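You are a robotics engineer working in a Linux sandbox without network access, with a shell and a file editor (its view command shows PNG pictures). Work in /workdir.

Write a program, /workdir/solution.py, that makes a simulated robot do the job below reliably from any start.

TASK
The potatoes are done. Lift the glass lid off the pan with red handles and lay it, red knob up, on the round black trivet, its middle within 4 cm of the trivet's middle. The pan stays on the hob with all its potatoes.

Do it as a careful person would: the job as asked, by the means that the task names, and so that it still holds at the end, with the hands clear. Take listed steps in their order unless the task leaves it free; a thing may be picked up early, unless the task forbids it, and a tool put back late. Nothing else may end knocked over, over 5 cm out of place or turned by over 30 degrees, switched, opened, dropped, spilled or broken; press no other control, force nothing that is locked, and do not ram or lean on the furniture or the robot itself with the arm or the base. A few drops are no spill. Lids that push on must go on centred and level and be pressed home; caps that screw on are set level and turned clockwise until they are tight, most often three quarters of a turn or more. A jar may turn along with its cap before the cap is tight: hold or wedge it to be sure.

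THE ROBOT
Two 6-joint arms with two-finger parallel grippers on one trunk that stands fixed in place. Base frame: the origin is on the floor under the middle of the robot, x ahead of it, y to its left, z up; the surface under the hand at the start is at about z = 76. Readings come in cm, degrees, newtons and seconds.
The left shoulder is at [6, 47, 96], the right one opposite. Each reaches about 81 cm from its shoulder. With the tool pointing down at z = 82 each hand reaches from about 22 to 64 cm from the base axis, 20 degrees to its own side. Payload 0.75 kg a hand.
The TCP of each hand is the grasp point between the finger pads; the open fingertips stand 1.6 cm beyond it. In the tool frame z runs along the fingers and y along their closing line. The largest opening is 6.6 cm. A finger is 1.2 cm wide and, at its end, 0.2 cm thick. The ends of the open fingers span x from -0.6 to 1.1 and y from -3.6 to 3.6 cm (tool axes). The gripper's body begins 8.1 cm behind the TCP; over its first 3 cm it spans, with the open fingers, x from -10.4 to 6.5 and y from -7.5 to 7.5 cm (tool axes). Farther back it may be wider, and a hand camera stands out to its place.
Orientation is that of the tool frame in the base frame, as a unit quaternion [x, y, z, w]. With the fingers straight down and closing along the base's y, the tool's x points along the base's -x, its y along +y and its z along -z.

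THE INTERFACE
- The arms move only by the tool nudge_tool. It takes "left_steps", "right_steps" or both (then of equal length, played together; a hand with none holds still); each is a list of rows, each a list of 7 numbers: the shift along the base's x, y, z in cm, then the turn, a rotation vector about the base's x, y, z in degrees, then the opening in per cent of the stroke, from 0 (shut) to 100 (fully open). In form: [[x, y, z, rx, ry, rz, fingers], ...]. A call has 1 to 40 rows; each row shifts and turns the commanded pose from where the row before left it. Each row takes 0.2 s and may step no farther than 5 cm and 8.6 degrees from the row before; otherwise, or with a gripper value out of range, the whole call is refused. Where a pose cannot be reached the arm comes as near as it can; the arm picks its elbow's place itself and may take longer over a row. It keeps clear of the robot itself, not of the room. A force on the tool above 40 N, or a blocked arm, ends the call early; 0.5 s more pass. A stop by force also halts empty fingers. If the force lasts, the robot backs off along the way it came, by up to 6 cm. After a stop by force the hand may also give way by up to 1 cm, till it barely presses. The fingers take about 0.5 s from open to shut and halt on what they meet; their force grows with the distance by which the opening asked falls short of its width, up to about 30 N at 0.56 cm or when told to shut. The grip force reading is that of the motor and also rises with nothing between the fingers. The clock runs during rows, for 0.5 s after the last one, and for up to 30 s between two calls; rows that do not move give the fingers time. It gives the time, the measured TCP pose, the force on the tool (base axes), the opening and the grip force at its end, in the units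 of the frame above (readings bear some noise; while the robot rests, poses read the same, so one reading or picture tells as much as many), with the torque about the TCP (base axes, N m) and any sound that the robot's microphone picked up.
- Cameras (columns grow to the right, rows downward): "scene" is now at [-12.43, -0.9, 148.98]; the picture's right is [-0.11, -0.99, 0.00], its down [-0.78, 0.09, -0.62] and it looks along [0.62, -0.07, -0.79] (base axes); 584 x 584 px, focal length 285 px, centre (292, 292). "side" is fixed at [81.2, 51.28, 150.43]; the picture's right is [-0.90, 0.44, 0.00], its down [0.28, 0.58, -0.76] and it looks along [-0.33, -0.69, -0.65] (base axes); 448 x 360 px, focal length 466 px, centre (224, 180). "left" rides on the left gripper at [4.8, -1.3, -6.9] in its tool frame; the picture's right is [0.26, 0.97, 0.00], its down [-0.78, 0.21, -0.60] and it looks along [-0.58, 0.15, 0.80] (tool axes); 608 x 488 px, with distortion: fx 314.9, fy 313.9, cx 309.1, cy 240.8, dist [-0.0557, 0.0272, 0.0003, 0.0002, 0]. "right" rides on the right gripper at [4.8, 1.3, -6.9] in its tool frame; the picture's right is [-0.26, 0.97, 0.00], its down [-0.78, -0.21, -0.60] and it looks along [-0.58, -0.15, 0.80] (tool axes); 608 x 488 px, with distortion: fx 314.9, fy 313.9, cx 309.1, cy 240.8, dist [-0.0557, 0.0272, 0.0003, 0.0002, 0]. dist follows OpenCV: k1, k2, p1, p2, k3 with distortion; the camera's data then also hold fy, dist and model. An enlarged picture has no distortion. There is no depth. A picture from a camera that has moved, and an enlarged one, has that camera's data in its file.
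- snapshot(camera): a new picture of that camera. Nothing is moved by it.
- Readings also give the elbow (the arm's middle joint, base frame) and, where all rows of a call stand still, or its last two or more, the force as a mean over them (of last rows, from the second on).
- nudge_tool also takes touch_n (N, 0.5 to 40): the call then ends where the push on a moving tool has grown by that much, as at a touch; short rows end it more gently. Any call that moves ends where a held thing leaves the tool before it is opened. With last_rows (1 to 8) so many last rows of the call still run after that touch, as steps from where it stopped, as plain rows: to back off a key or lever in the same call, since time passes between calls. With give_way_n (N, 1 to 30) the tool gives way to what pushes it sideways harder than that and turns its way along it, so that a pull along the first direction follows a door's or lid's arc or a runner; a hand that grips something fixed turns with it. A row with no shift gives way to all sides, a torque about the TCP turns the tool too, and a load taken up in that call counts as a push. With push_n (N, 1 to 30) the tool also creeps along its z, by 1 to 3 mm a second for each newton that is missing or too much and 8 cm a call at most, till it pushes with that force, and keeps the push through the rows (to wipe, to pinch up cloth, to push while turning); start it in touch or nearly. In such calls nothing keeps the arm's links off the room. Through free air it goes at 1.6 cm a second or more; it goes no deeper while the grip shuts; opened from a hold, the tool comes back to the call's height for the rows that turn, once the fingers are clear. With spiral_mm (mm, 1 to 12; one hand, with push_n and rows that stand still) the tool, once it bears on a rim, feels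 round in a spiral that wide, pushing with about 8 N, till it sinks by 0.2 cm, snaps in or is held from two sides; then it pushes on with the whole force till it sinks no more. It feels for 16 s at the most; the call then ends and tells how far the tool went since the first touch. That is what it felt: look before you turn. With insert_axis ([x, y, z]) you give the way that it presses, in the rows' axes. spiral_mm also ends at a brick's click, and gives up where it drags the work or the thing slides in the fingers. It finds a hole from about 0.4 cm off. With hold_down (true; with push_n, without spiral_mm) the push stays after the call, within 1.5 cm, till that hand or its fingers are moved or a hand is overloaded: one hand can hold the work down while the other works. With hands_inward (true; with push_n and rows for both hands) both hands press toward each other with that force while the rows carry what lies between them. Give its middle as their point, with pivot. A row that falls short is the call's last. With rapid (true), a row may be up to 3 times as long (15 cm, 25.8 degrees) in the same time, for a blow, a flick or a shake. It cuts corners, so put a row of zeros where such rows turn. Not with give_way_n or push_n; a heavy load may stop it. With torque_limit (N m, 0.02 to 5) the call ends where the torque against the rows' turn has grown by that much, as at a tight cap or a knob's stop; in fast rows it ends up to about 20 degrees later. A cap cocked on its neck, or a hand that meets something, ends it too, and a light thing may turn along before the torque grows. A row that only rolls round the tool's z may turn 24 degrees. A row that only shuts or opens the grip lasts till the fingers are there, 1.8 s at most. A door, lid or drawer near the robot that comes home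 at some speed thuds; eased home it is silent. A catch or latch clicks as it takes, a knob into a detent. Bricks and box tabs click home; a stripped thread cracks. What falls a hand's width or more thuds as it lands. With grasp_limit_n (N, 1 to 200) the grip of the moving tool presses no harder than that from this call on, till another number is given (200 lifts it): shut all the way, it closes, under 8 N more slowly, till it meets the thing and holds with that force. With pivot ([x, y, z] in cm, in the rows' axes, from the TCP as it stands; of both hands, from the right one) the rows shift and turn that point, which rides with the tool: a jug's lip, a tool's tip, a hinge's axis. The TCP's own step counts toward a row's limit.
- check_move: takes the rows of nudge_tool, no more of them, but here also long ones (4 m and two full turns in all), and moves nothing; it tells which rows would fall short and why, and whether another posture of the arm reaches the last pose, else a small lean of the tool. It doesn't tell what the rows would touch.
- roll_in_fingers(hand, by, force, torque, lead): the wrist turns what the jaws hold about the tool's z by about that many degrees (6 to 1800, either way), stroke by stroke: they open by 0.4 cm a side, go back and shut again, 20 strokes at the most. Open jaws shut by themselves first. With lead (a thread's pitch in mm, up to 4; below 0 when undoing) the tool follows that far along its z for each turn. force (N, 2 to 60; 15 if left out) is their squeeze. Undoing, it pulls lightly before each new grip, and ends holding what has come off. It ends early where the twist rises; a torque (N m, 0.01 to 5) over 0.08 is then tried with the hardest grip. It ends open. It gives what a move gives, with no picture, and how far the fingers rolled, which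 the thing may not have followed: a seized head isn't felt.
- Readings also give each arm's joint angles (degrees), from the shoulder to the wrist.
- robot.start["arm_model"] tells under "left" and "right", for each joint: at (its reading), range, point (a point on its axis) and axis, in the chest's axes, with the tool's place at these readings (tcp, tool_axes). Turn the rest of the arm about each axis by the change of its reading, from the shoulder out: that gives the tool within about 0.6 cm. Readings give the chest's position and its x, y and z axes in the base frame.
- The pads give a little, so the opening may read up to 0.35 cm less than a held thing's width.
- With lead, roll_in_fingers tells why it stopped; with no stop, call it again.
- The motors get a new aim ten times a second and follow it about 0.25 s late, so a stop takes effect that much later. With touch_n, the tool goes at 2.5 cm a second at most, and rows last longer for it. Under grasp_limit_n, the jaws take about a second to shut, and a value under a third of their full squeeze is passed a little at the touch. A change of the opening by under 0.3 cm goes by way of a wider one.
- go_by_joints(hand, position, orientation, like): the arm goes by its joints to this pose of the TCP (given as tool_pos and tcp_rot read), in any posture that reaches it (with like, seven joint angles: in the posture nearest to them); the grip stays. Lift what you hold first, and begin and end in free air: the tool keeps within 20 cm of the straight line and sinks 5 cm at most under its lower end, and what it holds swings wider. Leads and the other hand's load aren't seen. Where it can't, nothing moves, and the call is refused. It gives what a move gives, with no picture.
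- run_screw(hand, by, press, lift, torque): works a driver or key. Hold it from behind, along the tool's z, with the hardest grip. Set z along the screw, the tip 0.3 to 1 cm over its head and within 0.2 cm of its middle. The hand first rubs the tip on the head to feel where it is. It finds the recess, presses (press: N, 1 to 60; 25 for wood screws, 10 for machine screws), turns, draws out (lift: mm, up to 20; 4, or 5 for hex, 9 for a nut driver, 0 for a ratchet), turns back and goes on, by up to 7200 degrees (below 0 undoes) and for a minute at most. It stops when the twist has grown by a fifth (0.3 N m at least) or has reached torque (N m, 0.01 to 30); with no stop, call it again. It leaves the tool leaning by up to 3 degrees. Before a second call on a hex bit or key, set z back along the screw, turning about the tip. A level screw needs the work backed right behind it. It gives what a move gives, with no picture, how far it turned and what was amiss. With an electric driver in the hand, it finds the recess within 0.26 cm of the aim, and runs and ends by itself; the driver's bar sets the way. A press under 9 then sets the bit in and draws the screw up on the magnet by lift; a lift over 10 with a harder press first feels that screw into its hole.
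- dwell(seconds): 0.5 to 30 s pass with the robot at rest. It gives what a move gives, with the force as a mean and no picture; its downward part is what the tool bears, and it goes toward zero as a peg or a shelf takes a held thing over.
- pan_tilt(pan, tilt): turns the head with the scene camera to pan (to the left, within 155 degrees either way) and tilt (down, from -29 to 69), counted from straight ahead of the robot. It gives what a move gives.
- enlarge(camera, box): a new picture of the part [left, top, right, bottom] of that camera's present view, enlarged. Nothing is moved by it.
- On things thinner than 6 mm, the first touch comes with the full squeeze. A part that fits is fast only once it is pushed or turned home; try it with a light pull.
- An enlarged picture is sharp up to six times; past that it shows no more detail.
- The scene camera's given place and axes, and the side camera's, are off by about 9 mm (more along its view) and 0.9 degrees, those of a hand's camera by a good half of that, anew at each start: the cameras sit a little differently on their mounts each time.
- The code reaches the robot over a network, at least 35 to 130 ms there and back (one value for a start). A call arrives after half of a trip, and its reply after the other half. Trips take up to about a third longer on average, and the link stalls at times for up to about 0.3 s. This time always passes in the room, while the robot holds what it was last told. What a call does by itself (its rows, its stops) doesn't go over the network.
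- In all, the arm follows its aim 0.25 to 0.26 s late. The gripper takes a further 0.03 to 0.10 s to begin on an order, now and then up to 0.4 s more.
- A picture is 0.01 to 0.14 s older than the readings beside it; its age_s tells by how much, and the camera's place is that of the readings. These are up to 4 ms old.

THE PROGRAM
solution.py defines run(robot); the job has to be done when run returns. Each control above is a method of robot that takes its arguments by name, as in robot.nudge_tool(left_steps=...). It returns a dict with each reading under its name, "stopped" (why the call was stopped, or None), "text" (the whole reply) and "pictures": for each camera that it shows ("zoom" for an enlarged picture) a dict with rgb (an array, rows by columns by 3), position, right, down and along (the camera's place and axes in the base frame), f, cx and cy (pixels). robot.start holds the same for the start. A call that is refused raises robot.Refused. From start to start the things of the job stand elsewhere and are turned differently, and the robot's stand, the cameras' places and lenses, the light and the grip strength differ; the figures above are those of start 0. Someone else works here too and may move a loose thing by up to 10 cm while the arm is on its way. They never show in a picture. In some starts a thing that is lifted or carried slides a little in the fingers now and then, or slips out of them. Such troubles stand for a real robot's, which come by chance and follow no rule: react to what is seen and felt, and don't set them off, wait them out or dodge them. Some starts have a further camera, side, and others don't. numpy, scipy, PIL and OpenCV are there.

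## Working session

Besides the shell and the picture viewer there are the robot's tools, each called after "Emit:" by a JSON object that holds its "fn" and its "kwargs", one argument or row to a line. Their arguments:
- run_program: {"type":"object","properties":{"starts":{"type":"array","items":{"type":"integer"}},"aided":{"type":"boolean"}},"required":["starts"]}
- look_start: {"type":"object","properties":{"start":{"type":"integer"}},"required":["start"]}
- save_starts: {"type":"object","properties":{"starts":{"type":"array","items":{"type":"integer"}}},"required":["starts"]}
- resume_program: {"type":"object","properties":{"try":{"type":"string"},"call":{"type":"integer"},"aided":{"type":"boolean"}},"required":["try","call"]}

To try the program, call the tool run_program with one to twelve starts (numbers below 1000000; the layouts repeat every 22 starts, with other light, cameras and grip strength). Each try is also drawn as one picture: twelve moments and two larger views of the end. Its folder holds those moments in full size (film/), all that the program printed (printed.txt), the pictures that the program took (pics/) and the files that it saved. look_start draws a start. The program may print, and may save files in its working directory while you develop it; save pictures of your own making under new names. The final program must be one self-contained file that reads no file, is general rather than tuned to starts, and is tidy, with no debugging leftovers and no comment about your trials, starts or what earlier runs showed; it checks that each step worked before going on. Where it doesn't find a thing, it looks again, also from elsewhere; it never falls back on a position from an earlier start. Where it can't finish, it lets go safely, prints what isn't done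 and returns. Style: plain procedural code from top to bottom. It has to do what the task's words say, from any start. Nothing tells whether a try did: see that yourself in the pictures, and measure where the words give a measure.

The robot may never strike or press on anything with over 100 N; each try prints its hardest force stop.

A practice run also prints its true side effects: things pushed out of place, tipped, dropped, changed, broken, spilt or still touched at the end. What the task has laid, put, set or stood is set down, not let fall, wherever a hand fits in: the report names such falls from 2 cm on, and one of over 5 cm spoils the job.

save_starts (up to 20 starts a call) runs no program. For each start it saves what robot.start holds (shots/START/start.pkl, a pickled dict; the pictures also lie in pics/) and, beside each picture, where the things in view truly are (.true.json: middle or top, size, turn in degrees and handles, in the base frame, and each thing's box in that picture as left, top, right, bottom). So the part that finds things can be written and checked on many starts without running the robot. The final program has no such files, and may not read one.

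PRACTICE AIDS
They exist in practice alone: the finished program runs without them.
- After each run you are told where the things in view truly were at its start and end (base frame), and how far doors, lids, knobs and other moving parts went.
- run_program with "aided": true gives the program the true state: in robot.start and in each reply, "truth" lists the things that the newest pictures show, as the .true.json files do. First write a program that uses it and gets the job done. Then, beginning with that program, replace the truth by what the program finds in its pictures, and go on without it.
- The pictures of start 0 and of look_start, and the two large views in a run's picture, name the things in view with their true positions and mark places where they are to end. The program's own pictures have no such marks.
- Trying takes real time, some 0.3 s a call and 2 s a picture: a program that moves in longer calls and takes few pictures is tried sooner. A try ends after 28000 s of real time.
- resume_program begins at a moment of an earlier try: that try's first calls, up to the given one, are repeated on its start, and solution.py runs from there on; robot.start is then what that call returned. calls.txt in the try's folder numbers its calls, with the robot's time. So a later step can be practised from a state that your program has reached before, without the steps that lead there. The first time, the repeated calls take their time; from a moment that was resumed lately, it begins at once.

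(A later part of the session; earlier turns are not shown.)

View /workdir/m.png

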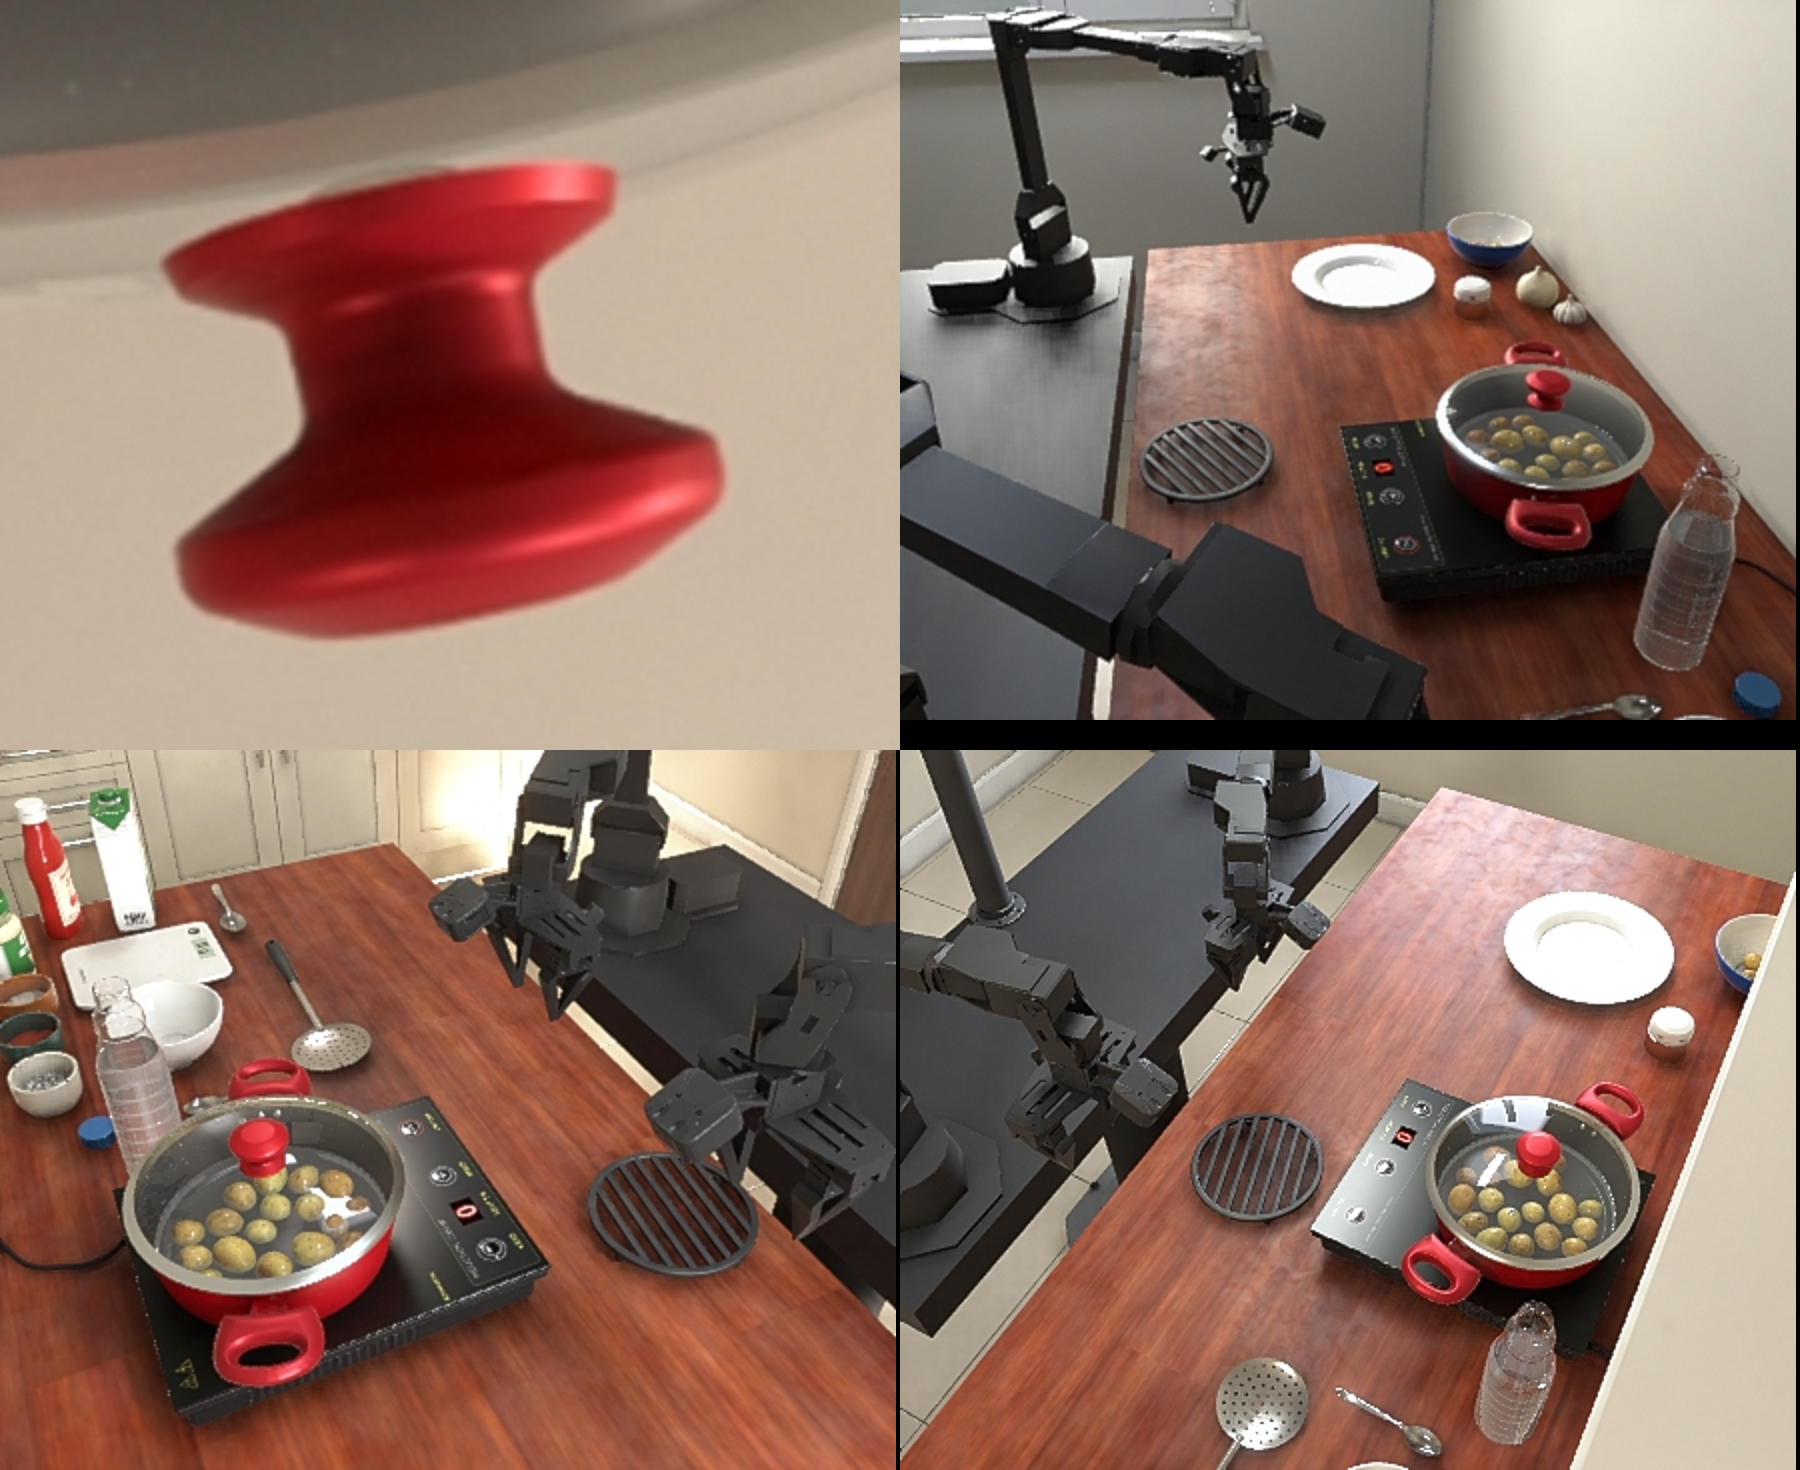

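```bash
cd /workdir; cat > geo.py <<'E'
import json,numpy as np,cv2
from scipy.spatial.transform import Rotation as Rot
def cam(f):
    c=json.load(open(f))
    for k in('position','right','down','along'): c[k]=np.array(c[k])
    return c
def ray(c,u,v):
    if 'dist' in c:
        K=np.array([[c['f'],0,c['cx']],[0,c['fy'],c['cy']],[0,0,1]])
        x,y=cv2.undistortPoints(np.array([[[u,v]]],float),K,np.array(c['dist']))[0,0]
    else: x,y=(u-c['cx'])/c['f'],(v-c['cy'])/c['f']
    d=c['along']+x*c['right']+y*c['down']; return d/np.linalg.norm(d)
def hit(c,u,v,ax,val):
    d=ray(c,u,v); return c['position']+d*(val-c['position'][ax])/d[ax]
if __name__=='__main__':
    np.set_printoptions(precision=2,suppress=True)
    c=cam('shots/12/pics/000_side.json')
    for z in(80,82,83.3,85): print(z,hit(c,239,16,2,z),hit(c,7.5,278.5,2,z))
    print('bottom',hit(c,16,293.5,0,17),hit(c,16,293.5,0,16))
    c=cam('shots/3/pics/000_side.json')
    for z in(80,82,83.3,85): print(z,hit(c,115.5,128.5,2,z),hit(c,90,358,2,z))
    c=cam('runs/003_start0/pics/004_zoom.json')
    for z in(80,82,83.3,85): print(z,hit(c,0,496,2,z),hit(c,583,444,2,z))
    # fingers in the tool frame
    c=cam('runs/003_start0/pics/012_right.json')
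    t=dict(c);t['position']=np.array([4.8,1.3,-6.9]);t['right']=np.array([-.26,.97,0]);t['down']=np.array([-.78,-.21,-.6]);t['along']=np.array([-.58,-.15,.8])
    print('fingers')
    for u,v in[(185,231),(200,254),(152,486),(121,486),(170,286)]: print(hit(t,u,v,1,-3.3))
    for u,v in[(399,179),(401,210),(530,486),(548,486),(428,236)]: print(hit(t,u,v,1,3.3))
    # knob silhouette
    pts=[(165,268),(180,297),(283,325),(303,410),(297,445),(180,545),(180,580),(205,612),(330,638),(610,168),(612,208),(535,275),(550,375),(570,392),(712,435),(724,480),(705,512),(610,578)]
    K=np.array([69.7,-9.7]);o=c['position']
    for u,v in pts:
        d=ray(c,200+u/5-.4,80+v/5-.4); s=((K-o[:2])@d[:2])/(d[:2]@d[:2]); p=o+s*d
        e=p[:2]-K; print(round(float(e[0]*d[1]-e[1]*d[0])/np.linalg.norm(d[:2]),2),round(p[2],2))
E
python3 geo.py
```

```text
80 [14.5  65.74 80.  ] [ 15.25 -57.97  80.  ]
82 [15.86 62.92 82.  ] [ 16.6  -58.45  82.  ]
83.3 [16.75 61.08 83.3 ] [ 17.48 -58.76  83.3 ]
85 [17.91 58.68 85.  ] [ 18.63 -59.17  85.  ]
bottom [ 17.   -59.    75.68] [ 16.   -58.65  74.1 ]
80 [14.58 70.57 80.  ] [ 16.08 -34.15  80.  ]
82 [15.1  66.06 82.  ] [ 16.56 -35.71  82.  ]
83.3 [15.44 63.12 83.3 ] [ 16.88 -36.72  83.3 ]
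85 [15.89 59.29 85.  ] [ 17.29 -38.04  85.  ]
80 [18.45 12.81 80.  ] [ 18.09 -12.76  80.  ]
82 [17.55 12.42 82.  ] [ 17.21 -12.41  82.  ]
83.3 [16.97 12.16 83.3 ] [ 16.63 -12.19  83.3 ]
85 [16.21 11.82 85.  ] [ 15.88 -11.9   85.  ]
fingers
[ 0.87 -3.3   0.22]
[-0.03 -3.3   0.27]
[-1.24 -3.3  -5.11]
[-0.46 -3.3  -5.3 ]
[ 0.47 -3.3  -1.56]
[-1.07  3.3   3.89]
[-2.66  3.3   4.17]
[-2.52  3.3  -5.23]
[-1.64  3.3  -5.44]
[-1.2   3.3   0.38]
3.31 93.46
3.25 93.73
2.44 94.15
2.47 94.92
2.6 95.21
3.86 95.83
3.94 96.12
3.81 96.46
2.78 96.99
-0.79 93.52
-0.73 93.86
0.1 94.25
0.18 95.15
0.04 95.35
-1.15 96.05
-1.17 96.48
-0.93 96.73
0.08 97.12
```

```bash
cd /workdir; cat > col.py <<'E'
import pickle,json,glob,numpy as np,cv2
from PIL import Image
np.set_printoptions(precision=2,suppress=True,linewidth=200)
def proj(c,P):
    d=np.asarray(P,float)-c['position']; z=d@c['along']
    return np.stack([c['cx']+c['f']*(d@c['right'])/z,c['cy']+c['f']*(d@c['down'])/z],-1)
tiles=[]
for s in range(40):
    d=pickle.load(open(f'shots/{s}/start.pkl','rb'))
    T={}
    for f in glob.glob(f'shots/{s}/pics/*.true.json'):
        for t in json.load(open(f))['things']: T[t['name']]=t
    c=d['pictures']['scene'];im=c['rgb']
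    u,v=proj(c,T['glass pan lid']['handles'][0]).round().astype(int)
    crop=im[v-20:v+40,u-45:u+45]
    f=crop.astype(float); red=(f[...,0]-f[...,1])/(f[...,0]+20)
    k=f[10:32,33:57][red[10:32,33:57]>0.55]
    u2,v2=proj(c,np.array(T['trivet']['centre'])+[2,16,-1]).round().astype(int)
    tb=np.median(im[v2-5:v2+5,u2-5:u2+5].reshape(-1,3),0)
    km=np.median(k,0) if len(k) else np.zeros(3)+1
    if s<40: print(s,len(k),km,tb,'knob g/r %.2f (g-b)/r %.2f | table g/r %.2f (g-b)/r %.2f'%(km[1]/km[0],(km[1]-km[2])/km[0],tb[1]/tb[0],(tb[1]-tb[2])/tb[0]))
    tiles.append(d['pictures']['right']['rgb'][130:330,130:490])
Image.fromarray(np.vstack([np.hstack(tiles[i:i+5]) for i in range(0,25,5)])).save('m.png')
E
python3 col.py
```

```text
0 148 [194.  44.  45.] [172.  93.  65.] knob g/r 0.23 (g-b)/r -0.01 | table g/r 0.54 (g-b)/r 0.16
1 136 [140.  28.  29.] [112.  55.  39.] knob g/r 0.20 (g-b)/r -0.01 | table g/r 0.49 (g-b)/r 0.14
2 155 [179.  37.  43.] [154.  80.  62.] knob g/r 0.21 (g-b)/r -0.03 | table g/r 0.52 (g-b)/r 0.12
3 143 [170.  35.  37.] [142.  73.  52.] knob g/r 0.21 (g-b)/r -0.01 | table g/r 0.51 (g-b)/r 0.15
4 143 [161.  35.  38.] [123.   62.   44.5] knob g/r 0.22 (g-b)/r -0.02 | table g/r 0.50 (g-b)/r 0.14
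5 101 [173.  38.  39.] [142.   69.5  47. ] knob g/r 0.22 (g-b)/r -0.01 | table g/r 0.49 (g-b)/r 0.16
6 152 [152.  34.  38.] [123.  69.  51.] knob g/r 0.22 (g-b)/r -0.03 | table g/r 0.56 (g-b)/r 0.15
7 137 [167.  37.  40.] [127.  68.  50.] knob g/r 0.22 (g-b)/r -0.02 | table g/r 0.54 (g-b)/r 0.14
8 106 [146.  27.  28.] [111.   55.   36.5] knob g/r 0.18 (g-b)/r -0.01 | table g/r 0.50 (g-b)/r 0.17
9 113 [138.  30.  33.] [129.  70.  49.] knob g/r 0.22 (g-b)/r -0.02 | table g/r 0.54 (g-b)/r 0.16
10 167 [140.  30.  36.] [99.5 57.  45.5] knob g/r 0.21 (g-b)/r -0.04 | table g/r 0.57 (g-b)/r 0.12
11 117 [179.  39.  43.] [159.  81.  59.] knob g/r 0.22 (g-b)/r -0.02 | table g/r 0.51 (g-b)/r 0.14
12 115 [167.  35.  35.] [142.  75.  51.] knob g/r 0.21 (g-b)/r 0.00 | table g/r 0.53 (g-b)/r 0.17
13 97 [148.  34.  38.] [123.5  65.5  48. ] knob g/r 0.23 (g-b)/r -0.03 | table g/r 0.53 (g-b)/r 0.14
14 120 [153.  33.  37.] [85.  45.  32.5] knob g/r 0.22 (g-b)/r -0.03 | table g/r 0.53 (g-b)/r 0.15
15 107 [166.  39.  45.] [151.  78.  61.] knob g/r 0.23 (g-b)/r -0.04 | table g/r 0.52 (g-b)/r 0.11
16 159 [174.  36.  38.] [122.  61.  44.] knob g/r 0.21 (g-b)/r -0.01 | table g/r 0.50 (g-b)/r 0.14
17 108 [146.  28.  30.] [129.  64.  44.] knob g/r 0.19 (g-b)/r -0.01 | table g/r 0.50 (g-b)/r 0.16
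18 108 [161.5  34.5  35. ] [163.  82.  56.] knob g/r 0.21 (g-b)/r -0.00 | table g/r 0.50 (g-b)/r 0.16
19 141 [148.  28.  30.] [129.   64.5  45. ] knob g/r 0.19 (g-b)/r -0.01 | table g/r 0.50 (g-b)/r 0.15
20 105 [130.  26.  32.] [81. 42. 33.] knob g/r 0.20 (g-b)/r -0.05 | table g/r 0.52 (g-b)/r 0.11
21 135 [164.  37.  39.] [140.  76.  54.] knob g/r 0.23 (g-b)/r -0.01 | table g/r 0.54 (g-b)/r 0.16
22 123 [167.  33.  35.] [155.  79.  54.] knob g/r 0.20 (g-b)/r -0.01 | table g/r 0.51 (g-b)/r 0.16
23 165 [160.  30.  29.] [136.  66.  43.] knob g/r 0.19 (g-b)/r 0.01 | table g/r 0.49 (g-b)/r 0.17
24 102 [131.5  27.   31.5] [112.   59.5  46. ] knob g/r 0.21 (g-b)/r -0.03 | table g/r 0.53 (g-b)/r 0.12
25 122 [166.   34.5  38. ] [138.  71.  50.] knob g/r 0.21 (g-b)/r -0.02 | table g/r 0.51 (g-b)/r 0.15
26 90 [151.  34.  37.] [116.5  61.   45. ] knob g/r 0.23 (g-b)/r -0.02 | table g/r 0.52 (g-b)/r 0.14
27 142 [182.5  40.5  47. ] [142.  74.  57.] knob g/r 0.22 (g-b)/r -0.04 | table g/r 0.52 (g-b)/r 0.12
28 157 [165.  32.  31.] [121.  60.  41.] knob g/r 0.19 (g-b)/r 0.01 | table g/r 0.50 (g-b)/r 0.16
29 128 [155.  34.  37.] [122.  65.  44.] knob g/r 0.22 (g-b)/r -0.02 | table g/r 0.53 (g-b)/r 0.17
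30 162 [195.   46.   50.5] [177.  96.  72.] knob g/r 0.24 (g-b)/r -0.02 | table g/r 0.54 (g-b)/r 0.14
31 135 [164.  35.  39.] [153.  82.  59.] knob g/r 0.21 (g-b)/r -0.02 | table g/r 0.54 (g-b)/r 0.15
32 172 [150.5  31.   33. ] [116.   60.   42.5] knob g/r 0.21 (g-b)/r -0.01 | table g/r 0.52 (g-b)/r 0.15
33 112 [159.5  33.   32. ] [114.5  57.   36. ] knob g/r 0.21 (g-b)/r 0.01 | table g/r 0.50 (g-b)/r 0.18
34 145 [136.  26.  28.] [111.5  55.   40. ] knob g/r 0.19 (g-b)/r -0.01 | table g/r 0.49 (g-b)/r 0.13
35 149 [214.  48.  50.] [148.   74.5  53. ] knob g/r 0.22 (g-b)/r -0.01 | table g/r 0.50 (g-b)/r 0.15
36 155 [144.  30.  33.] [114.  61.  45.] knob g/r 0.21 (g-b)/r -0.02 | table g/r 0.54 (g-b)/r 0.14
37 122 [131.5  27.   27. ] [142.  66.  44.] knob g/r 0.21 (g-b)/r 0.00 | table g/r 0.46 (g-b)/r 0.15
38 178 [193.  38.  37.] [170.  83.  55.] knob g/r 0.20 (g-b)/r 0.01 | table g/r 0.49 (g-b)/r 0.16
39 150 [150.  31.  33.] [127.5  68.   47. ] knob g/r 0.21 (g-b)/r -0.01 | table g/r 0.53 (g-b)/r 0.16
```

View /workdir/m.png

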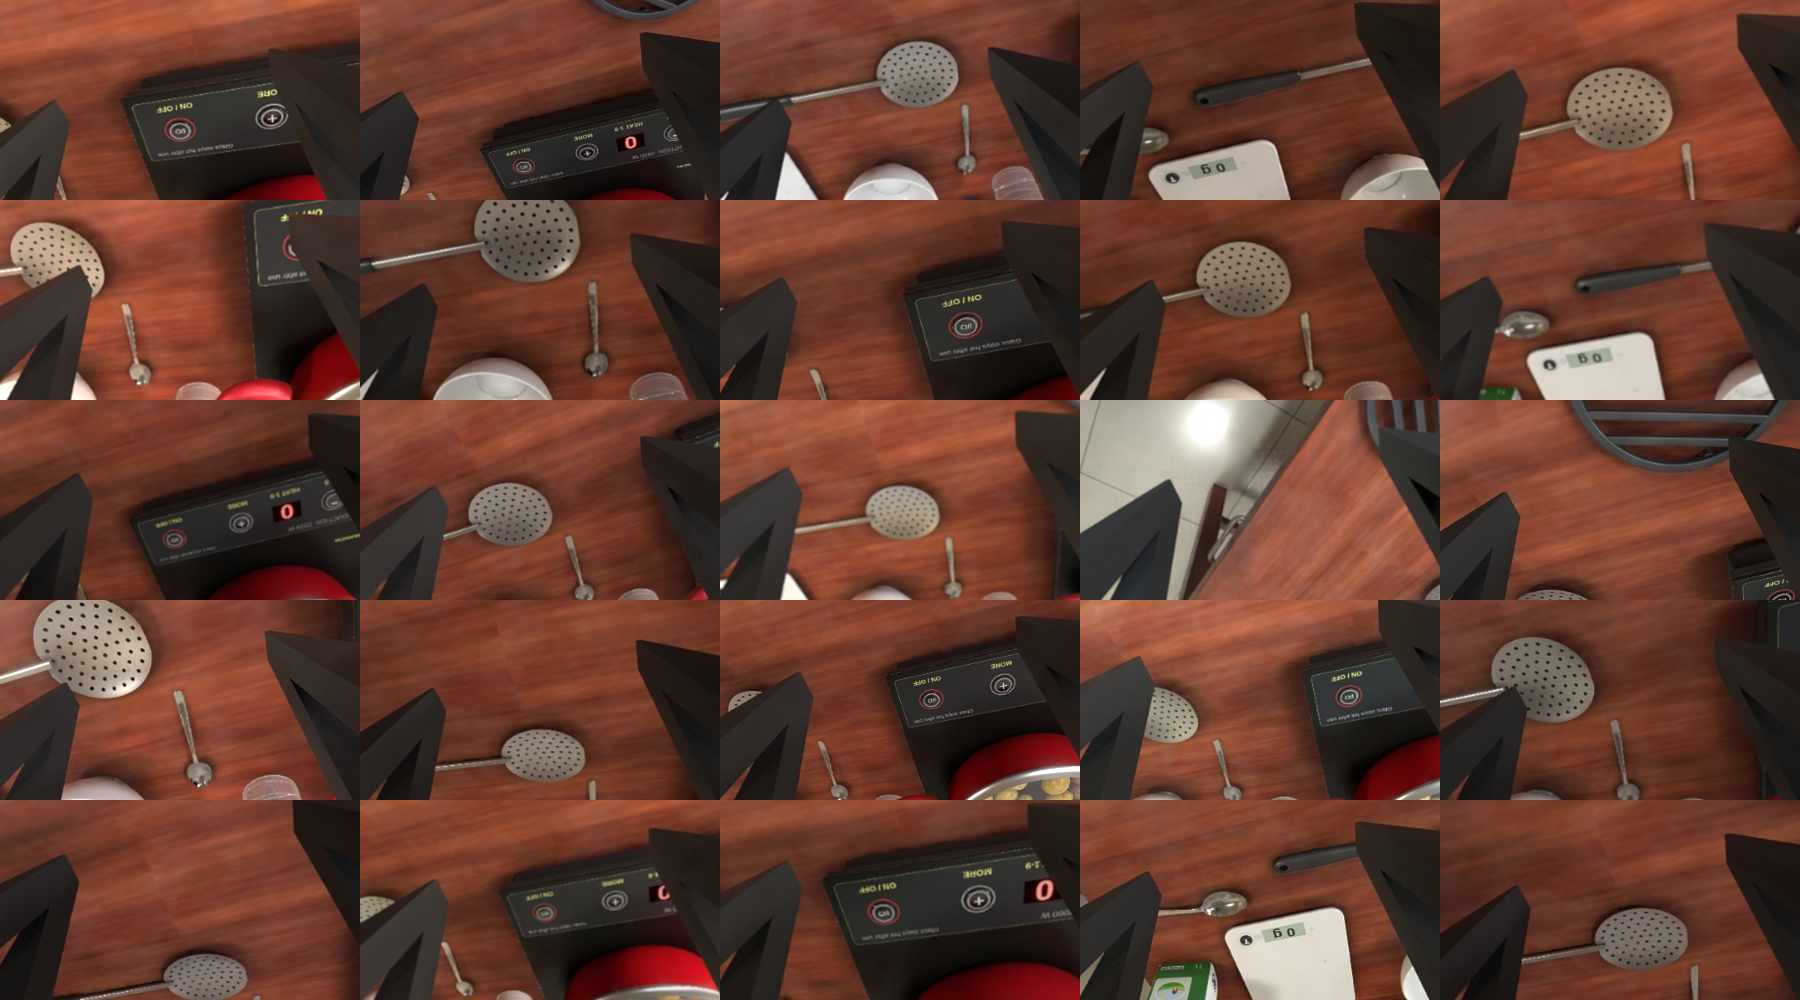

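```bash
cd /workdir; cat > tips.py <<'E'
import pickle,json,glob,numpy as np,cv2
from scipy.spatial.transform import Rotation as Rot
from scipy import ndimage as ni
from geo import ray
np.set_printoptions(precision=2,suppress=True,linewidth=200)
res={}
for s in range(40):
    d=pickle.load(open(f'shots/{s}/start.pkl','rb'))
    for h in('left','right'):
        c=dict(d['pictures'][h]);R=Rot.from_quat(d[h+'_tcp_rot']).as_matrix();p=np.array(d[h+'_tool_pos'])
        c['position']=R.T@(c['position']-p)
        for k in('right','down','along'): c[k]=R.T@c[k]
        if s<4: print(h,c['position'],c['along'],c['f'],c['cx'],c['cy'],c['rgb'].shape,d[h+'_grip_width'])
        im=cv2.GaussianBlur(c['rgb'].astype(np.float32),(0,0),0.8)
        m=((im[...,0]-im[...,2])<0.42*im[...,0])&(im[...,0]<110)
        for sg in(-1,1):
            q=np.array([0,3.3*sg,1.6])-c['position'];z=q@c['along']
            u=int(c['cx']+c['f']*(q@c['right'])/z);v=int(c['cy']+c['f']*(q@c['down'])/z)
            roi=m[v-65:v+65,u-50:u+50]
            lab,n=ni.label(ni.binary_opening(roi)); 
            if n==0: continue
            k=np.argmax(np.bincount(lab.ravel())[1:])+1; b=lab==k
            if b[:3].any() or (b[:,-3:] if sg<0 else b[:,:3]).any(): continue
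            yy,xx=np.nonzero(b)
            i=np.argmin(yy+0.3*sg*xx)
            r=ray(c,xx[i]+u-50,yy[i]+v-65)
            P=c['position']+r*(1.6-c['position'][2])/r[2]
            res.setdefault((h,sg),[]).append(P)
for k,v in res.items(): v=np.array(v);print(k,len(v),np.median(v,0),v.mean(0),v.std(0))
E
python3 tips.py; python3 -c "
from PIL import Image
im=Image.open('runs/003_start0/pics/012_right.png')
M=Image.new('RGB',(1200,600));M.paste(im.crop((140,210,240,310)).resize((600,600),Image.BICUBIC),(0,0));M.paste(im.crop((370,160,470,260)).resize((600,600),Image.BICUBIC),(600,0));M.point(lambda x:255*(x/255)**.6).save('m.png')"
```

```text
left [ 4.77 -1.36 -6.89] [-0.58  0.15  0.8 ] 314.9 309.1 240.8 (488, 608, 3) 6.6
right [ 4.74  1.26 -6.98] [-0.58 -0.15  0.8 ] 314.9 309.1 240.8 (488, 608, 3) 6.61
left [ 4.8  -1.36 -6.85] [-0.58  0.15  0.8 ] 314.9 309.1 240.8 (488, 608, 3) 6.63
right [ 4.78  1.23 -6.98] [-0.58 -0.15  0.8 ] 314.9 309.1 240.8 (488, 608, 3) 6.6
left [ 4.67 -1.35 -6.86] [-0.58  0.15  0.8 ] 314.9 309.1 240.8 (488, 608, 3) 6.58
right [ 4.72  1.26 -6.98] [-0.58 -0.15  0.8 ] 314.9 309.1 240.8 (488, 608, 3) 6.61
left [ 4.88 -1.24 -6.87] [-0.58  0.15  0.8 ] 314.9 309.1 240.8 (488, 608, 3) 6.59
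right [ 4.82  1.24 -6.98] [-0.58 -0.15  0.8 ] 314.9 309.1 240.8 (488, 608, 3) 6.58
('left', -1) 21 [ 0.93 -3.24  1.6 ] [ 0.91 -3.32  1.6 ] [0.28 0.44 0.  ]
('left', 1) 40 [0.67 3.57 1.6 ] [0.37 3.64 1.6 ] [0.81 0.68 0.  ]
('right', -1) 39 [ 0.71 -3.4   1.6 ] [ 0.72 -3.42  1.6 ] [0.39 0.4  0.  ]
('right', 1) 19 [0.59 3.34 1.6 ] [0.51 3.45 1.6 ] [0.71 0.55 0.  ]
```

View /workdir/m.png

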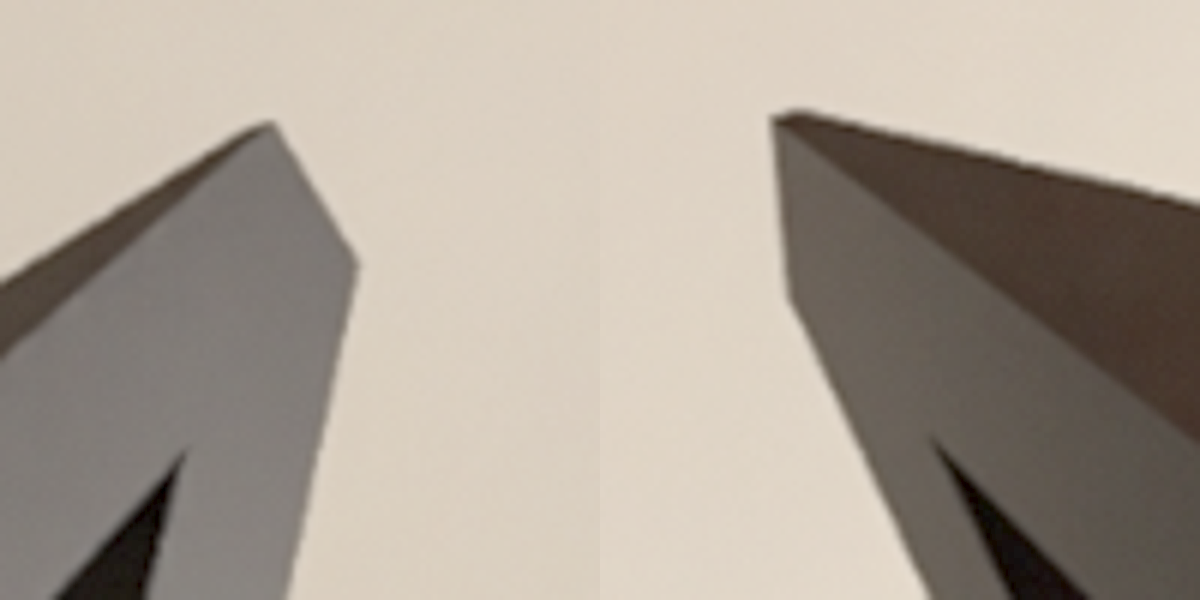

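```bash
cd /workdir; cat > see.py <<'E'
import cv2
import numpy as np
from scipy import ndimage
from scipy.optimize import least_squares
from scipy.spatial.transform import Rotation

UP = np.array([0.0, 0.0, 1.0])
TABLE_Z = 76.0
TRIVET_RADIUS = 9.0
TRIVET_RING_Z = TABLE_Z + 1.4
KNOB_RADIUS = 2.56
KNOB_PROFILE = [(2.05, -2.8), (2.02, -2.5), (1.17, -2.05), (1.15, -1.25), (1.28, -1.0),
                (2.5, -0.32), (2.56, 0.05), (2.37, 0.38), (1.35, 0.8)]
FINGER_CORNERS = np.array([[0.7, -3.3, 1.6], [-0.5, -3.3, 1.6], [0.7, 3.3, 1.6], [-0.5, 3.3, 1.6]])


def unit(v):
    return v / np.linalg.norm(v, axis=-1, keepdims=True)


def camera_axes(pic):
    return np.array([pic["right"], pic["down"], pic["along"]], float)


def lens(pic):
    matrix = np.array([[pic["f"], 0, pic["cx"]], [0, pic.get("fy", pic["f"]), pic["cy"]], [0, 0, 1]], float)
    return matrix, np.array(pic.get("dist", np.zeros(5)), float)


def project(pic, points):
    points = np.asarray(points, float)
    local = (points.reshape(-1, 3) - pic["position"]) @ camera_axes(pic).T
    matrix, (k1, k2, _, _, k3) = lens(pic)
    flat = local[:, :2] / np.maximum(local[:, 2:], 1e-3)
    r2 = np.minimum((flat ** 2).sum(1, keepdims=True), 4.0)
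    flat = flat * (1 + r2 * (k1 + r2 * (k2 + r2 * k3)))
    return (flat * np.diag(matrix)[:2] + matrix[:2, 2]).reshape(points.shape[:-1] + (2,))


def rays(pic, pixels):
    flat = cv2.undistortPoints(np.asarray(pixels, float).reshape(-1, 1, 2), *lens(pic))[:, 0]
    return unit(np.c_[flat, np.ones(len(flat))] @ camera_axes(pic))


def colours_at(pic, points):
    pixels = np.clip(project(pic, points), -9, 9999).astype(np.float32)
    return cv2.remap(pic["rgb"].astype(np.float32), pixels[..., 0], pixels[..., 1], cv2.INTER_LINEAR,
                     borderValue=(255, 255, 255))


def red_blobs(pic):
    r, g, b = cv2.split(cv2.GaussianBlur(pic["rgb"].astype(np.float32), (0, 0), 0.6))
    mask = (r - 2 * g + b) / (r + 12) > 0.47
    outlines = cv2.findContours(mask.astype(np.uint8), cv2.RETR_EXTERNAL, cv2.CHAIN_APPROX_NONE)[0]
    return [o[:, 0] for o in outlines if cv2.contourArea(o) > 20]


def knob_distance_map(cell=0.025, half=8.0):
    outline = np.array(KNOB_PROFILE + [(-r, h) for r, h in reversed(KNOB_PROFILE)])
    solid = np.zeros((int(2 * half / cell),) * 2, np.uint8)
    cv2.fillPoly(solid, [np.round((outline + half) / cell).astype(np.int32)], 1)
    distance = (ndimage.distance_transform_edt(1 - solid) - ndimage.distance_transform_edt(solid)) * cell
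    return lambda r, h: ndimage.map_coordinates(distance, [(h + half) / cell, (r + half) / cell], order=1, mode="nearest")


KNOB_DISTANCE = knob_distance_map()


def fit_knob(pic, outline):
    eye = np.asarray(pic["position"], float)
    edge = rays(pic, outline[np.linspace(0, len(outline) - 1, 140).astype(int)])
    sight = unit(edge.mean(0))
    reach = 2 * KNOB_RADIUS / np.ptp(edge @ unit(np.cross(sight, UP)))
    guess = eye + reach * sight + 0.7 * UP
    steps = np.linspace(-3.6, 3.6, 73)

    def gaps(x):
        axis = unit(np.array([x[3], x[4], 1.0]))
        points = eye - x[:3] + edge[:, None] * ((edge @ (x[:3] - axis - eye))[:, None] + steps)[..., None]
        height = points @ axis
        radius = np.sqrt(np.maximum((points ** 2).sum(-1) - height ** 2, 0))
        return KNOB_DISTANCE(radius, height).min(1) + 0.9 * reach / pic["f"]

    x = np.r_[guess, 0.0, 0.0]
    for scale in (0.3, 0.06):
        x = least_squares(lambda x: np.r_[gaps(x), 0.3 * x[3:]], x, loss="cauchy", f_scale=scale,
                          x_scale=[1, 1, 1, 0.3, 0.3], max_nfev=40).x
    miss = np.abs(gaps(x))
    return {"head": x[:3], "axis": unit(np.array([x[3], x[4], 1.0])),
            "match": np.mean(miss < 0.1 + 0.7 * reach / pic["f"]), "rms": np.median(miss)}


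def finger_corners(pic, expected):
    grey = cv2.GaussianBlur(pic["rgb"].astype(np.float32).mean(2), (0, 0), 0.7)
    found = []
    for a, b in (expected[:2], expected[2:]):
        left, top = np.round((a + b) / 2 - 70).astype(int)
        patch = grey[top:top + 140, left:left + 140]
        dark = ndimage.binary_opening(patch < 0.72 * np.percentile(patch, 70))
        labels = ndimage.label(dark)[0]
        rooted = labels[-1][labels[-1] > 0]
        if not len(rooted):
            return None
        rows, columns = np.nonzero(labels == np.bincount(rooted).argmax())
        found.append(np.c_[columns + left, rows + top])
    return found
E
cat > t1.py <<'E'
from see import *
import json,time,glob,pickle
from PIL import Image
np.set_printoptions(precision=2,suppress=True,linewidth=200)
def load(f):
    c=json.load(open(f+'.json'))
    for k in('position','right','down','along'): c[k]=np.array(c[k])
    c['rgb']=np.array(Image.open(f+'.png').convert('RGB'));return c
if __name__=='__main__':
    P='runs/003_start0/pics/'
    for f in('002_zoom','003_zoom','009_right','012_right','013_zoom','014_zoom'):
        c=load(P+f)
        for o in red_blobs(c):
            if cv2.contourArea(o)>800:
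                t=time.time();k=fit_knob(c,o);print(f,o.mean(0),k,round(time.time()-t,2))
    c=load(P+'012_right');R=Rotation.from_quat([-0.22, 0.807, 0.151, 0.527]);p=np.array([63.9, -13.26, 97.52])
    obs=np.array([(185.3,230.2),(199.5,253.8),(398.5,179.3),(401,209.3)])
    def res(x):
        C=FINGER_CORNERS.copy();C[1::2,0]=x[3]
        return (project(dict(c,position=c['position']+R.apply(x[:3])),p+R.apply(C))-obs).ravel()
    s=least_squares(res,[0,0,0,-.5]);print(s.x,s.fun)
    c['position']=c['position']+R.apply(s.x[:3])
    o=R.inv().apply(c['position']-p)
    for y,pts in((-3.3,[(152,486),(121,486),(171,285),(140,269),(55,486),(0,385)]),(3.3,[(530,486),(548,486),(424,232),(470,233),(607,325)])):
        for d in R.inv().apply(rays(c,pts)): print(o+d*(y-o[1])/d[1])
    for o in red_blobs(c):
        if cv2.contourArea(o)>800: print(fit_knob(c,o))
E
python3 t1.py
```

```text
002_zoom [224.15 151.84] {'head': array([ 69.71, -10.07,  96.22]), 'axis': array([-0.01, -0.  ,  1.  ]), 'match': np.float64(1.0), 'rms': np.float64(0.01867637732387478)} 0.21
002_zoom [243.44  18.4 ] {'head': array([ 79.46,  52.97, 150.24]), 'axis': array([-0.02, -0.09,  1.  ]), 'match': np.float64(1.0), 'rms': np.float64(0.002945297408310673)} 0.27
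003_zoom [292.78 416.55] {'head': array([  1.32,  -2.68, 140.32]), 'axis': array([-0.27, -0.01,  0.96]), 'match': np.float64(0.6071428571428571), 'rms': np.float64(0.04246581566929929)} 0.41
003_zoom [516.1  341.76] {'head': array([ 69.16, -26.08,  84.26]), 'axis': array([0.13, 0.18, 0.98]), 'match': np.float64(0.5), 'rms': np.float64(0.1756978159499099)} 0.46
003_zoom [ 38.44 258.47] {'head': array([59.05,  3.3 , 99.37]), 'axis': array([ 0.06, -0.1 ,  0.99]), 'match': np.float64(0.5071428571428571), 'rms': np.float64(0.13694540829469848)} 0.48
003_zoom [292.03 200.79] {'head': array([ 69.12, -10.76,  95.07]), 'axis': array([0.03, 0.01, 1.  ]), 'match': np.float64(1.0), 'rms': np.float64(0.018195557653346767)} 0.34
009_right [286.88 110.67] {'head': array([ 70.78, -10.82,  96.06]), 'axis': array([ 0.08, -0.03,  1.  ]), 'match': np.float64(1.0), 'rms': np.float64(0.029275508976440566)} 0.37
012_right [285.99 158.11] {'head': array([ 70.66, -10.81,  96.23]), 'axis': array([ 0.03, -0.05,  1.  ]), 'match': np.float64(0.9785714285714285), 'rms': np.float64(0.0204000197335354)} 0.27
013_zoom [263.06 340.28] {'head': array([ 81.95,  49.02, 152.69]), 'axis': array([-0.02, -0.08,  1.  ]), 'match': np.float64(1.0), 'rms': np.float64(0.0037881946045779102)} 0.27
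013_zoom [134.09 221.95] {'head': array([69.77, -9.73, 96.57]), 'axis': array([-0.02, -0.01,  1.  ]), 'match': np.float64(1.0), 'rms': np.float64(0.02455159079791422)} 0.27
013_zoom [142.87 147.02] {'head': array([ 70.96,   3.78, 112.9 ]), 'axis': array([-0.29, -0.86,  0.41]), 'match': np.float64(0.35714285714285715), 'rms': np.float64(0.32129040881170756)} 0.34
014_zoom [134.94 569.45] {'head': array([76.01, -8.61, 54.58]), 'axis': array([0.36, 0.04, 0.93]), 'match': np.float64(0.6142857142857143), 'rms': np.float64(0.1274194839150413)} 0.36
014_zoom [166.09 421.83] {'head': array([-10.47,  -0.5 , 151.82]), 'axis': array([0.17, 0.56, 0.81]), 'match': np.float64(1.0), 'rms': np.float64(0.007847526883671298)} 0.42
014_zoom [394.27 356.55] {'head': array([ 36.79, -17.12, 109.18]), 'axis': array([ 0.23, -0.03,  0.97]), 'match': np.float64(0.40714285714285714), 'rms': np.float64(0.19266332817511816)} 0.2
014_zoom [167.83 238.17] {'head': array([ 69.28, -10.76,  94.95]), 'axis': array([0.02, 0.  , 1.  ]), 'match': np.float64(0.8714285714285714), 'rms': np.float64(0.02379779951116532)} 0.14
[ 0.34  0.63  0.43 -0.3 ] [-0.26 -1.1  -0.14 -0.68 -0.07  1.02  0.44  0.58]
[-1.74 -3.3  -4.4 ]
[-0.86 -3.3  -4.63]
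[ 0.2  -3.3  -0.39]
[ 1.3  -3.3  -0.93]
[ 0.5  -3.3  -4.96]
[ 2.17 -3.3  -4.27]
[-0.14  3.3  -5.24]
[ 0.48  3.3  -5.4 ]
[ 0.62  3.3  -0.83]
[ 2.27  3.3  -3.12]
[ 3.03  3.3  -5.2 ]
{'head': array([ 70.56, -10.13,  95.76]), 'axis': array([ 0.03, -0.05,  1.  ]), 'match': np.float64(0.9785714285714285), 'rms': np.float64(0.02040000135155467)}
```

```bash
cd /workdir; cat >> see.py <<'E'


def wood_and_iron(colours):
    r, g, b = np.moveaxis(colours, -1, 0)
    wood = np.clip(((r - b) / (r + 8) - 0.17) / 0.2, 0, 1) * np.clip((0.8 - g / (r + 1)) / 0.1, 0, 1)
    iron = np.clip((0.37 - (r - b) / (r + 8)) / 0.2, 0, 1) * np.clip((170 - g) / 40, 0, 1)
    return wood, iron


def table_grid(height, cell=0.4):
    x, y = np.meshgrid(np.arange(10, 95, cell), np.arange(-80, 80, cell), indexing="ij")
    return np.dstack([x, y, np.full_like(x, height)]), cell


def spot_trivet(pic):
    grid, cell = table_grid(TRIVET_RING_Z)
    wood, iron = wood_and_iron(colours_at(pic, grid))
    score = np.zeros_like(wood)
    angles = np.linspace(0, 2 * np.pi, 48, endpoint=False)
    for way in np.c_[np.cos(angles), np.sin(angles)]:
        ring = np.roll(iron, np.round(-way * (TRIVET_RADIUS - 0.6) / cell).astype(int), (0, 1))
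        around = np.roll(wood, np.round(-way * (TRIVET_RADIUS + 1.0) / cell).astype(int), (0, 1))
        score += np.minimum(ring, around) / len(angles)
    best = np.unravel_index(score.argmax(), score.shape)
    return grid[best], score[best]


def fit_trivet(pic, middle):
    angles = np.linspace(0, 2 * np.pi, 180, endpoint=False)
    ways = np.c_[np.cos(angles), np.sin(angles), 0 * angles]
    radii = np.arange(TRIVET_RADIUS - 2.0, TRIVET_RADIUS + 2.5, 0.05)
    for _ in range(2):
        points = middle + ways[:, None] * radii[:, None]
        wood, iron = wood_and_iron(colours_at(pic, points))
        inside = ndimage.uniform_filter1d(iron, 11, axis=1, origin=5)
        outside = ndimage.uniform_filter1d(wood, 15, axis=1, origin=-7)
        step = inside + outside
        clear = step.max(1) > 1.5
        edge = points[np.arange(len(ways)), step.argmax(1)][clear]
        if len(edge) < 30:
            return middle, 0.0
        fit = least_squares(lambda c: np.linalg.norm(edge[:, :2] - c, axis=1) - TRIVET_RADIUS, middle[:2],
                            loss="cauchy", f_scale=0.2)
        middle = np.r_[fit.x, TRIVET_RING_Z]
    return middle, np.sum(np.abs(fit.fun) < 0.35) / len(ways), np.median(fit.fun)
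E
cat > t2.py <<'E'
from t1 import *
E=[];PX=[];HX=[]
for s in range(40):
    d=pickle.load(open(f'shots/{s}/start.pkl','rb'))
    T={}
    for f in glob.glob(f'shots/{s}/pics/*.true.json'):
        for t in json.load(open(f))['things']: T[t['name']]=t
    tr=np.array(T['trivet']['centre']);lid=np.array(T['glass pan lid']['centre'])
    out=[]
    for cam in('scene','side'):
        c=d['pictures'][cam]
        m,sc=spot_trivet(c);f=fit_trivet(c,m)
        out.append(f'{cam} {sc:.2f} {(f[0]-tr)[:2]} {np.array(f[1:])}')
        if cam=='scene':
            e=(f[0]-tr)[:2];E.append(e)
            if s%22!=13:
                xs=np.arange(10,22,.1);y=tr[1]+(14 if tr[1]<0 else -14)
                w,i=wood_and_iron(colours_at(c,np.c_[xs,xs*0+y,xs*0+83.3][None]))
                k=np.argmax(w[0]>.5); px=xs[k]-e[0]*.9
                xs=np.arange(lid[0]-25,lid[0]-17,.1)
                w,i=wood_and_iron(colours_at(c,np.c_[xs,xs*0+lid[1]+5,xs*0+76][None]))
                hx=xs[np.argmax(i[0]>.5)]-e[0]-(lid[0]-22.5)
                out.append(f'plat {px:.1f} hob {hx:.1f}');
                if lid[0]<70: PX.append(px)
                HX.append(hx)
    print(s,*out)
print(np.mean(E,0),np.std(E,0),np.median(PX),np.median(HX))
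c=load('runs/003_start0/pics/004_zoom');m,sc=spot_trivet(c);print(m,sc,fit_trivet(c,m))
E
python3 t2.py
```

```text
0 scene 0.83 [-1.01 -0.41] [ 0.9  -0.15] plat 18.0 hob 2.7 side 0.83 [-0.42 -0.94] [0.84 0.05]
1 scene 0.65 [ 0.09 -0.19] [ 0.82 -0.05] plat 17.5 hob 4.6 side 0.53 [-0.36 -0.25] [ 0.52 -0.  ]
2 scene 0.98 [-0.83 -0.98] [ 0.84 -0.15] plat 17.8 hob 0.7 side 0.98 [-0.64 -0.39] [0.93 0.  ]
3 scene 0.71 [-0.23 -0.24] [ 0.51 -0.27] plat 18.3 hob 2.6 side 0.48 [-1.12  1.37] [0.27 0.05]
4 scene 0.97 [-0.15  0.31] [ 0.98 -0.19] plat 18.6 hob 4.7 side 0.72 [-0.54 -1.38] [0.75 0.  ]
5 scene 0.64 [ 1.28 -1.98] [ 0.66 -0.09] plat 17.6 hob 4.1 side 0.73 [-0.47 -0.38] [0.99 0.  ]
6 scene 1.00 [-0.79 -1.  ] [ 1.   -0.05] plat 17.7 hob 2.5 side 0.57 [-1.73  0.89] [0.25 0.24]
7 scene 0.94 [-0.23  0.94] [ 0.71 -0.24] plat 18.0 hob 2.4 side 0.80 [0.09 1.36] [0.52 0.1 ]
8 scene 0.60 [-0.87  0.25] [ 0.44 -0.26] plat 17.9 hob 2.4 side 0.70 [-0.26 -0.33] [0.58 0.05]
9 scene 0.97 [-2.05  1.28] [ 0.96 -0.2 ] plat 18.1 hob 2.9 side 0.98 [ 1.76 -0.95] [ 0.98 -0.05]
10 scene 0.76 [ 2.4  -0.47] [0.78 0.05] plat 17.7 hob -4.9 side 0.80 [ 0.48 -0.47] [0.8  0.06]
11 scene 0.84 [0.04 0.15] [ 0.54 -0.23] plat 17.4 hob 2.6 side 0.93 [-0.11 -0.01] [ 0.99 -0.03]
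12 scene 0.66 [-0.09  1.78] [ 0.51 -0.28] plat 18.8 hob -2.4 side 0.98 [-0.26  1.06] [ 0.94 -0.05]
13 scene 0.94 [-0.18  0.59] [ 0.99 -0.1 ] side 0.67 [-0.74 -0.41] [0.37 0.11]
14 scene 0.76 [-0.07 -2.97] [0.75 0.08] plat 17.4 hob 1.6 side 0.81 [ 0.9  -0.06] [ 0.82 -0.05]
15 scene 0.82 [-0.77 -0.12] [ 0.87 -0.  ] plat 17.8 hob 3.2 side 0.36 [-1.41  0.91] [0.27 0.03]
16 scene 0.79 [1.77 0.84] [ 0.87 -0.17] plat 17.6 hob -2.1 side 0.92 [-1.28 -0.22] [0.83 0.05]
17 scene 0.72 [1.12 0.95] [ 0.79 -0.07] plat 17.3 hob 3.7 side 1.00 [0.74 0.43] [ 1.  -0.1]
18 scene 0.68 [0.25 0.86] [ 0.61 -0.15] plat 17.3 hob -2.7 side 0.89 [ 0.66 -0.67] [ 0.83 -0.16]
19 scene 0.72 [-1.45  1.04] [ 0.52 -0.26] plat 18.1 hob 3.1 side 0.79 [-0.14 -1.66] [ 0.83 -0.1 ]
20 scene 0.74 [ 1.54 -2.05] [0.82 0.  ] plat 17.7 hob 3.0 side 0.81 [-0.47  1.06] [0.81 0.01]
21 scene 0.76 [ 1.13 -0.06] [ 0.86 -0.  ] plat 17.7 hob 3.4 side 0.78 [0.21 0.67] [ 0.81 -0.1 ]
22 scene 0.81 [-2.23 -0.4 ] [ 0.9  -0.14] plat 17.7 hob 3.1 side 0.85 [-0.88  1.08] [ 0.84 -0.01]
23 scene 0.63 [0.06 1.73] [ 0.88 -0.05] plat 17.5 hob 4.8 side 0.44 [-0.3   1.72] [0.38 0.04]
24 scene 0.89 [ 0.2  -0.68] [ 0.63 -0.23] plat 18.0 hob 1.8 side 0.86 [1.61 0.38] [ 0.91 -0.13]
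25 scene 0.72 [-1.17  1.26] [ 0.75 -0.15] plat 17.5 hob 2.7 side 0.35 [ 24.96 -20.62] [ 0.13 -0.  ]
26 scene 0.93 [-0.09  0.54] [0.98 0.  ] plat 18.3 hob 3.1 side 0.68 [ 1.01 -0.68] [0.42 0.05]
27 scene 0.87 [ 0.5  -0.64] [ 0.93 -0.05] plat 17.9 hob 3.1 side 0.99 [ 0.85 -1.38] [0.88 0.1 ]
28 scene 0.55 [1.2  0.43] [ 0.72 -0.04] plat 17.3 hob -3.7 side 0.75 [ 0.24 -0.67] [ 0.93 -0.05]
29 scene 0.89 [1.91 0.2 ] [ 0.96 -0.05] plat 17.9 hob 2.9 side 0.90 [-1.6  -0.08] [0.86 0.12]
30 scene 0.94 [1.36 0.07] [ 0.99 -0.11] plat 18.0 hob 0.7 side 0.94 [ 1.14 -0.1 ] [0.89 0.  ]
31 scene 0.99 [-1.36  0.26] [ 0.68 -0.21] plat 18.2 hob -1.1 side 0.70 [0.66 0.22] [0.49 0.05]
32 scene 0.76 [-0.51 -0.69] [ 0.69 -0.15] plat 17.9 hob 2.9 side 0.72 [-0.31  2.26] [0.57 0.05]
33 scene 0.59 [ 2.67 -0.19] [ 0.44 -0.05] plat 17.2 hob -5.2 side 0.93 [-0.32 -1.12] [ 0.98 -0.1 ]
34 scene 0.83 [ 1.89 -0.7 ] [ 0.99 -0.05] plat 18.6 hob -4.4 side 0.92 [-0.4  -0.72] [0.99 0.06]
35 scene 0.85 [1.65 1.38] [0.98 0.05] side 0.54 [1.11 1.5 ] [ 0.36 -0.1 ]
36 scene 0.74 [1.27 0.15] [0.79 0.05] plat 17.3 hob 3.4 side 0.70 [-0.01 -1.16] [ 0.8  -0.05]
37 scene 0.66 [0.62 0.88] [ 0.67 -0.15] plat 17.5 hob -3.1 side 0.42 [-1.04  0.16] [0.34 0.01]
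38 scene 0.45 [-0.46  1.37] [ 0.49 -0.05] plat 17.1 hob -1.1 side 0.78 [ 1.52 -0.7 ] [ 0.93 -0.13]
39 scene 0.93 [0.54 1.59] [ 0.99 -0.14] plat 17.6 hob 3.3 side 0.53 [ 0.62 -1.23] [ 0.78 -0.05]
[0.22 0.13] [1.18 1.03] 17.70826653143741 2.6498853805966576
[28.8 -0.4 77.4] 0.850779 (array([28.53, -0.61, 77.4 ]), np.float64(0.8888888888888888), np.float64(-0.04693172716151661))
```

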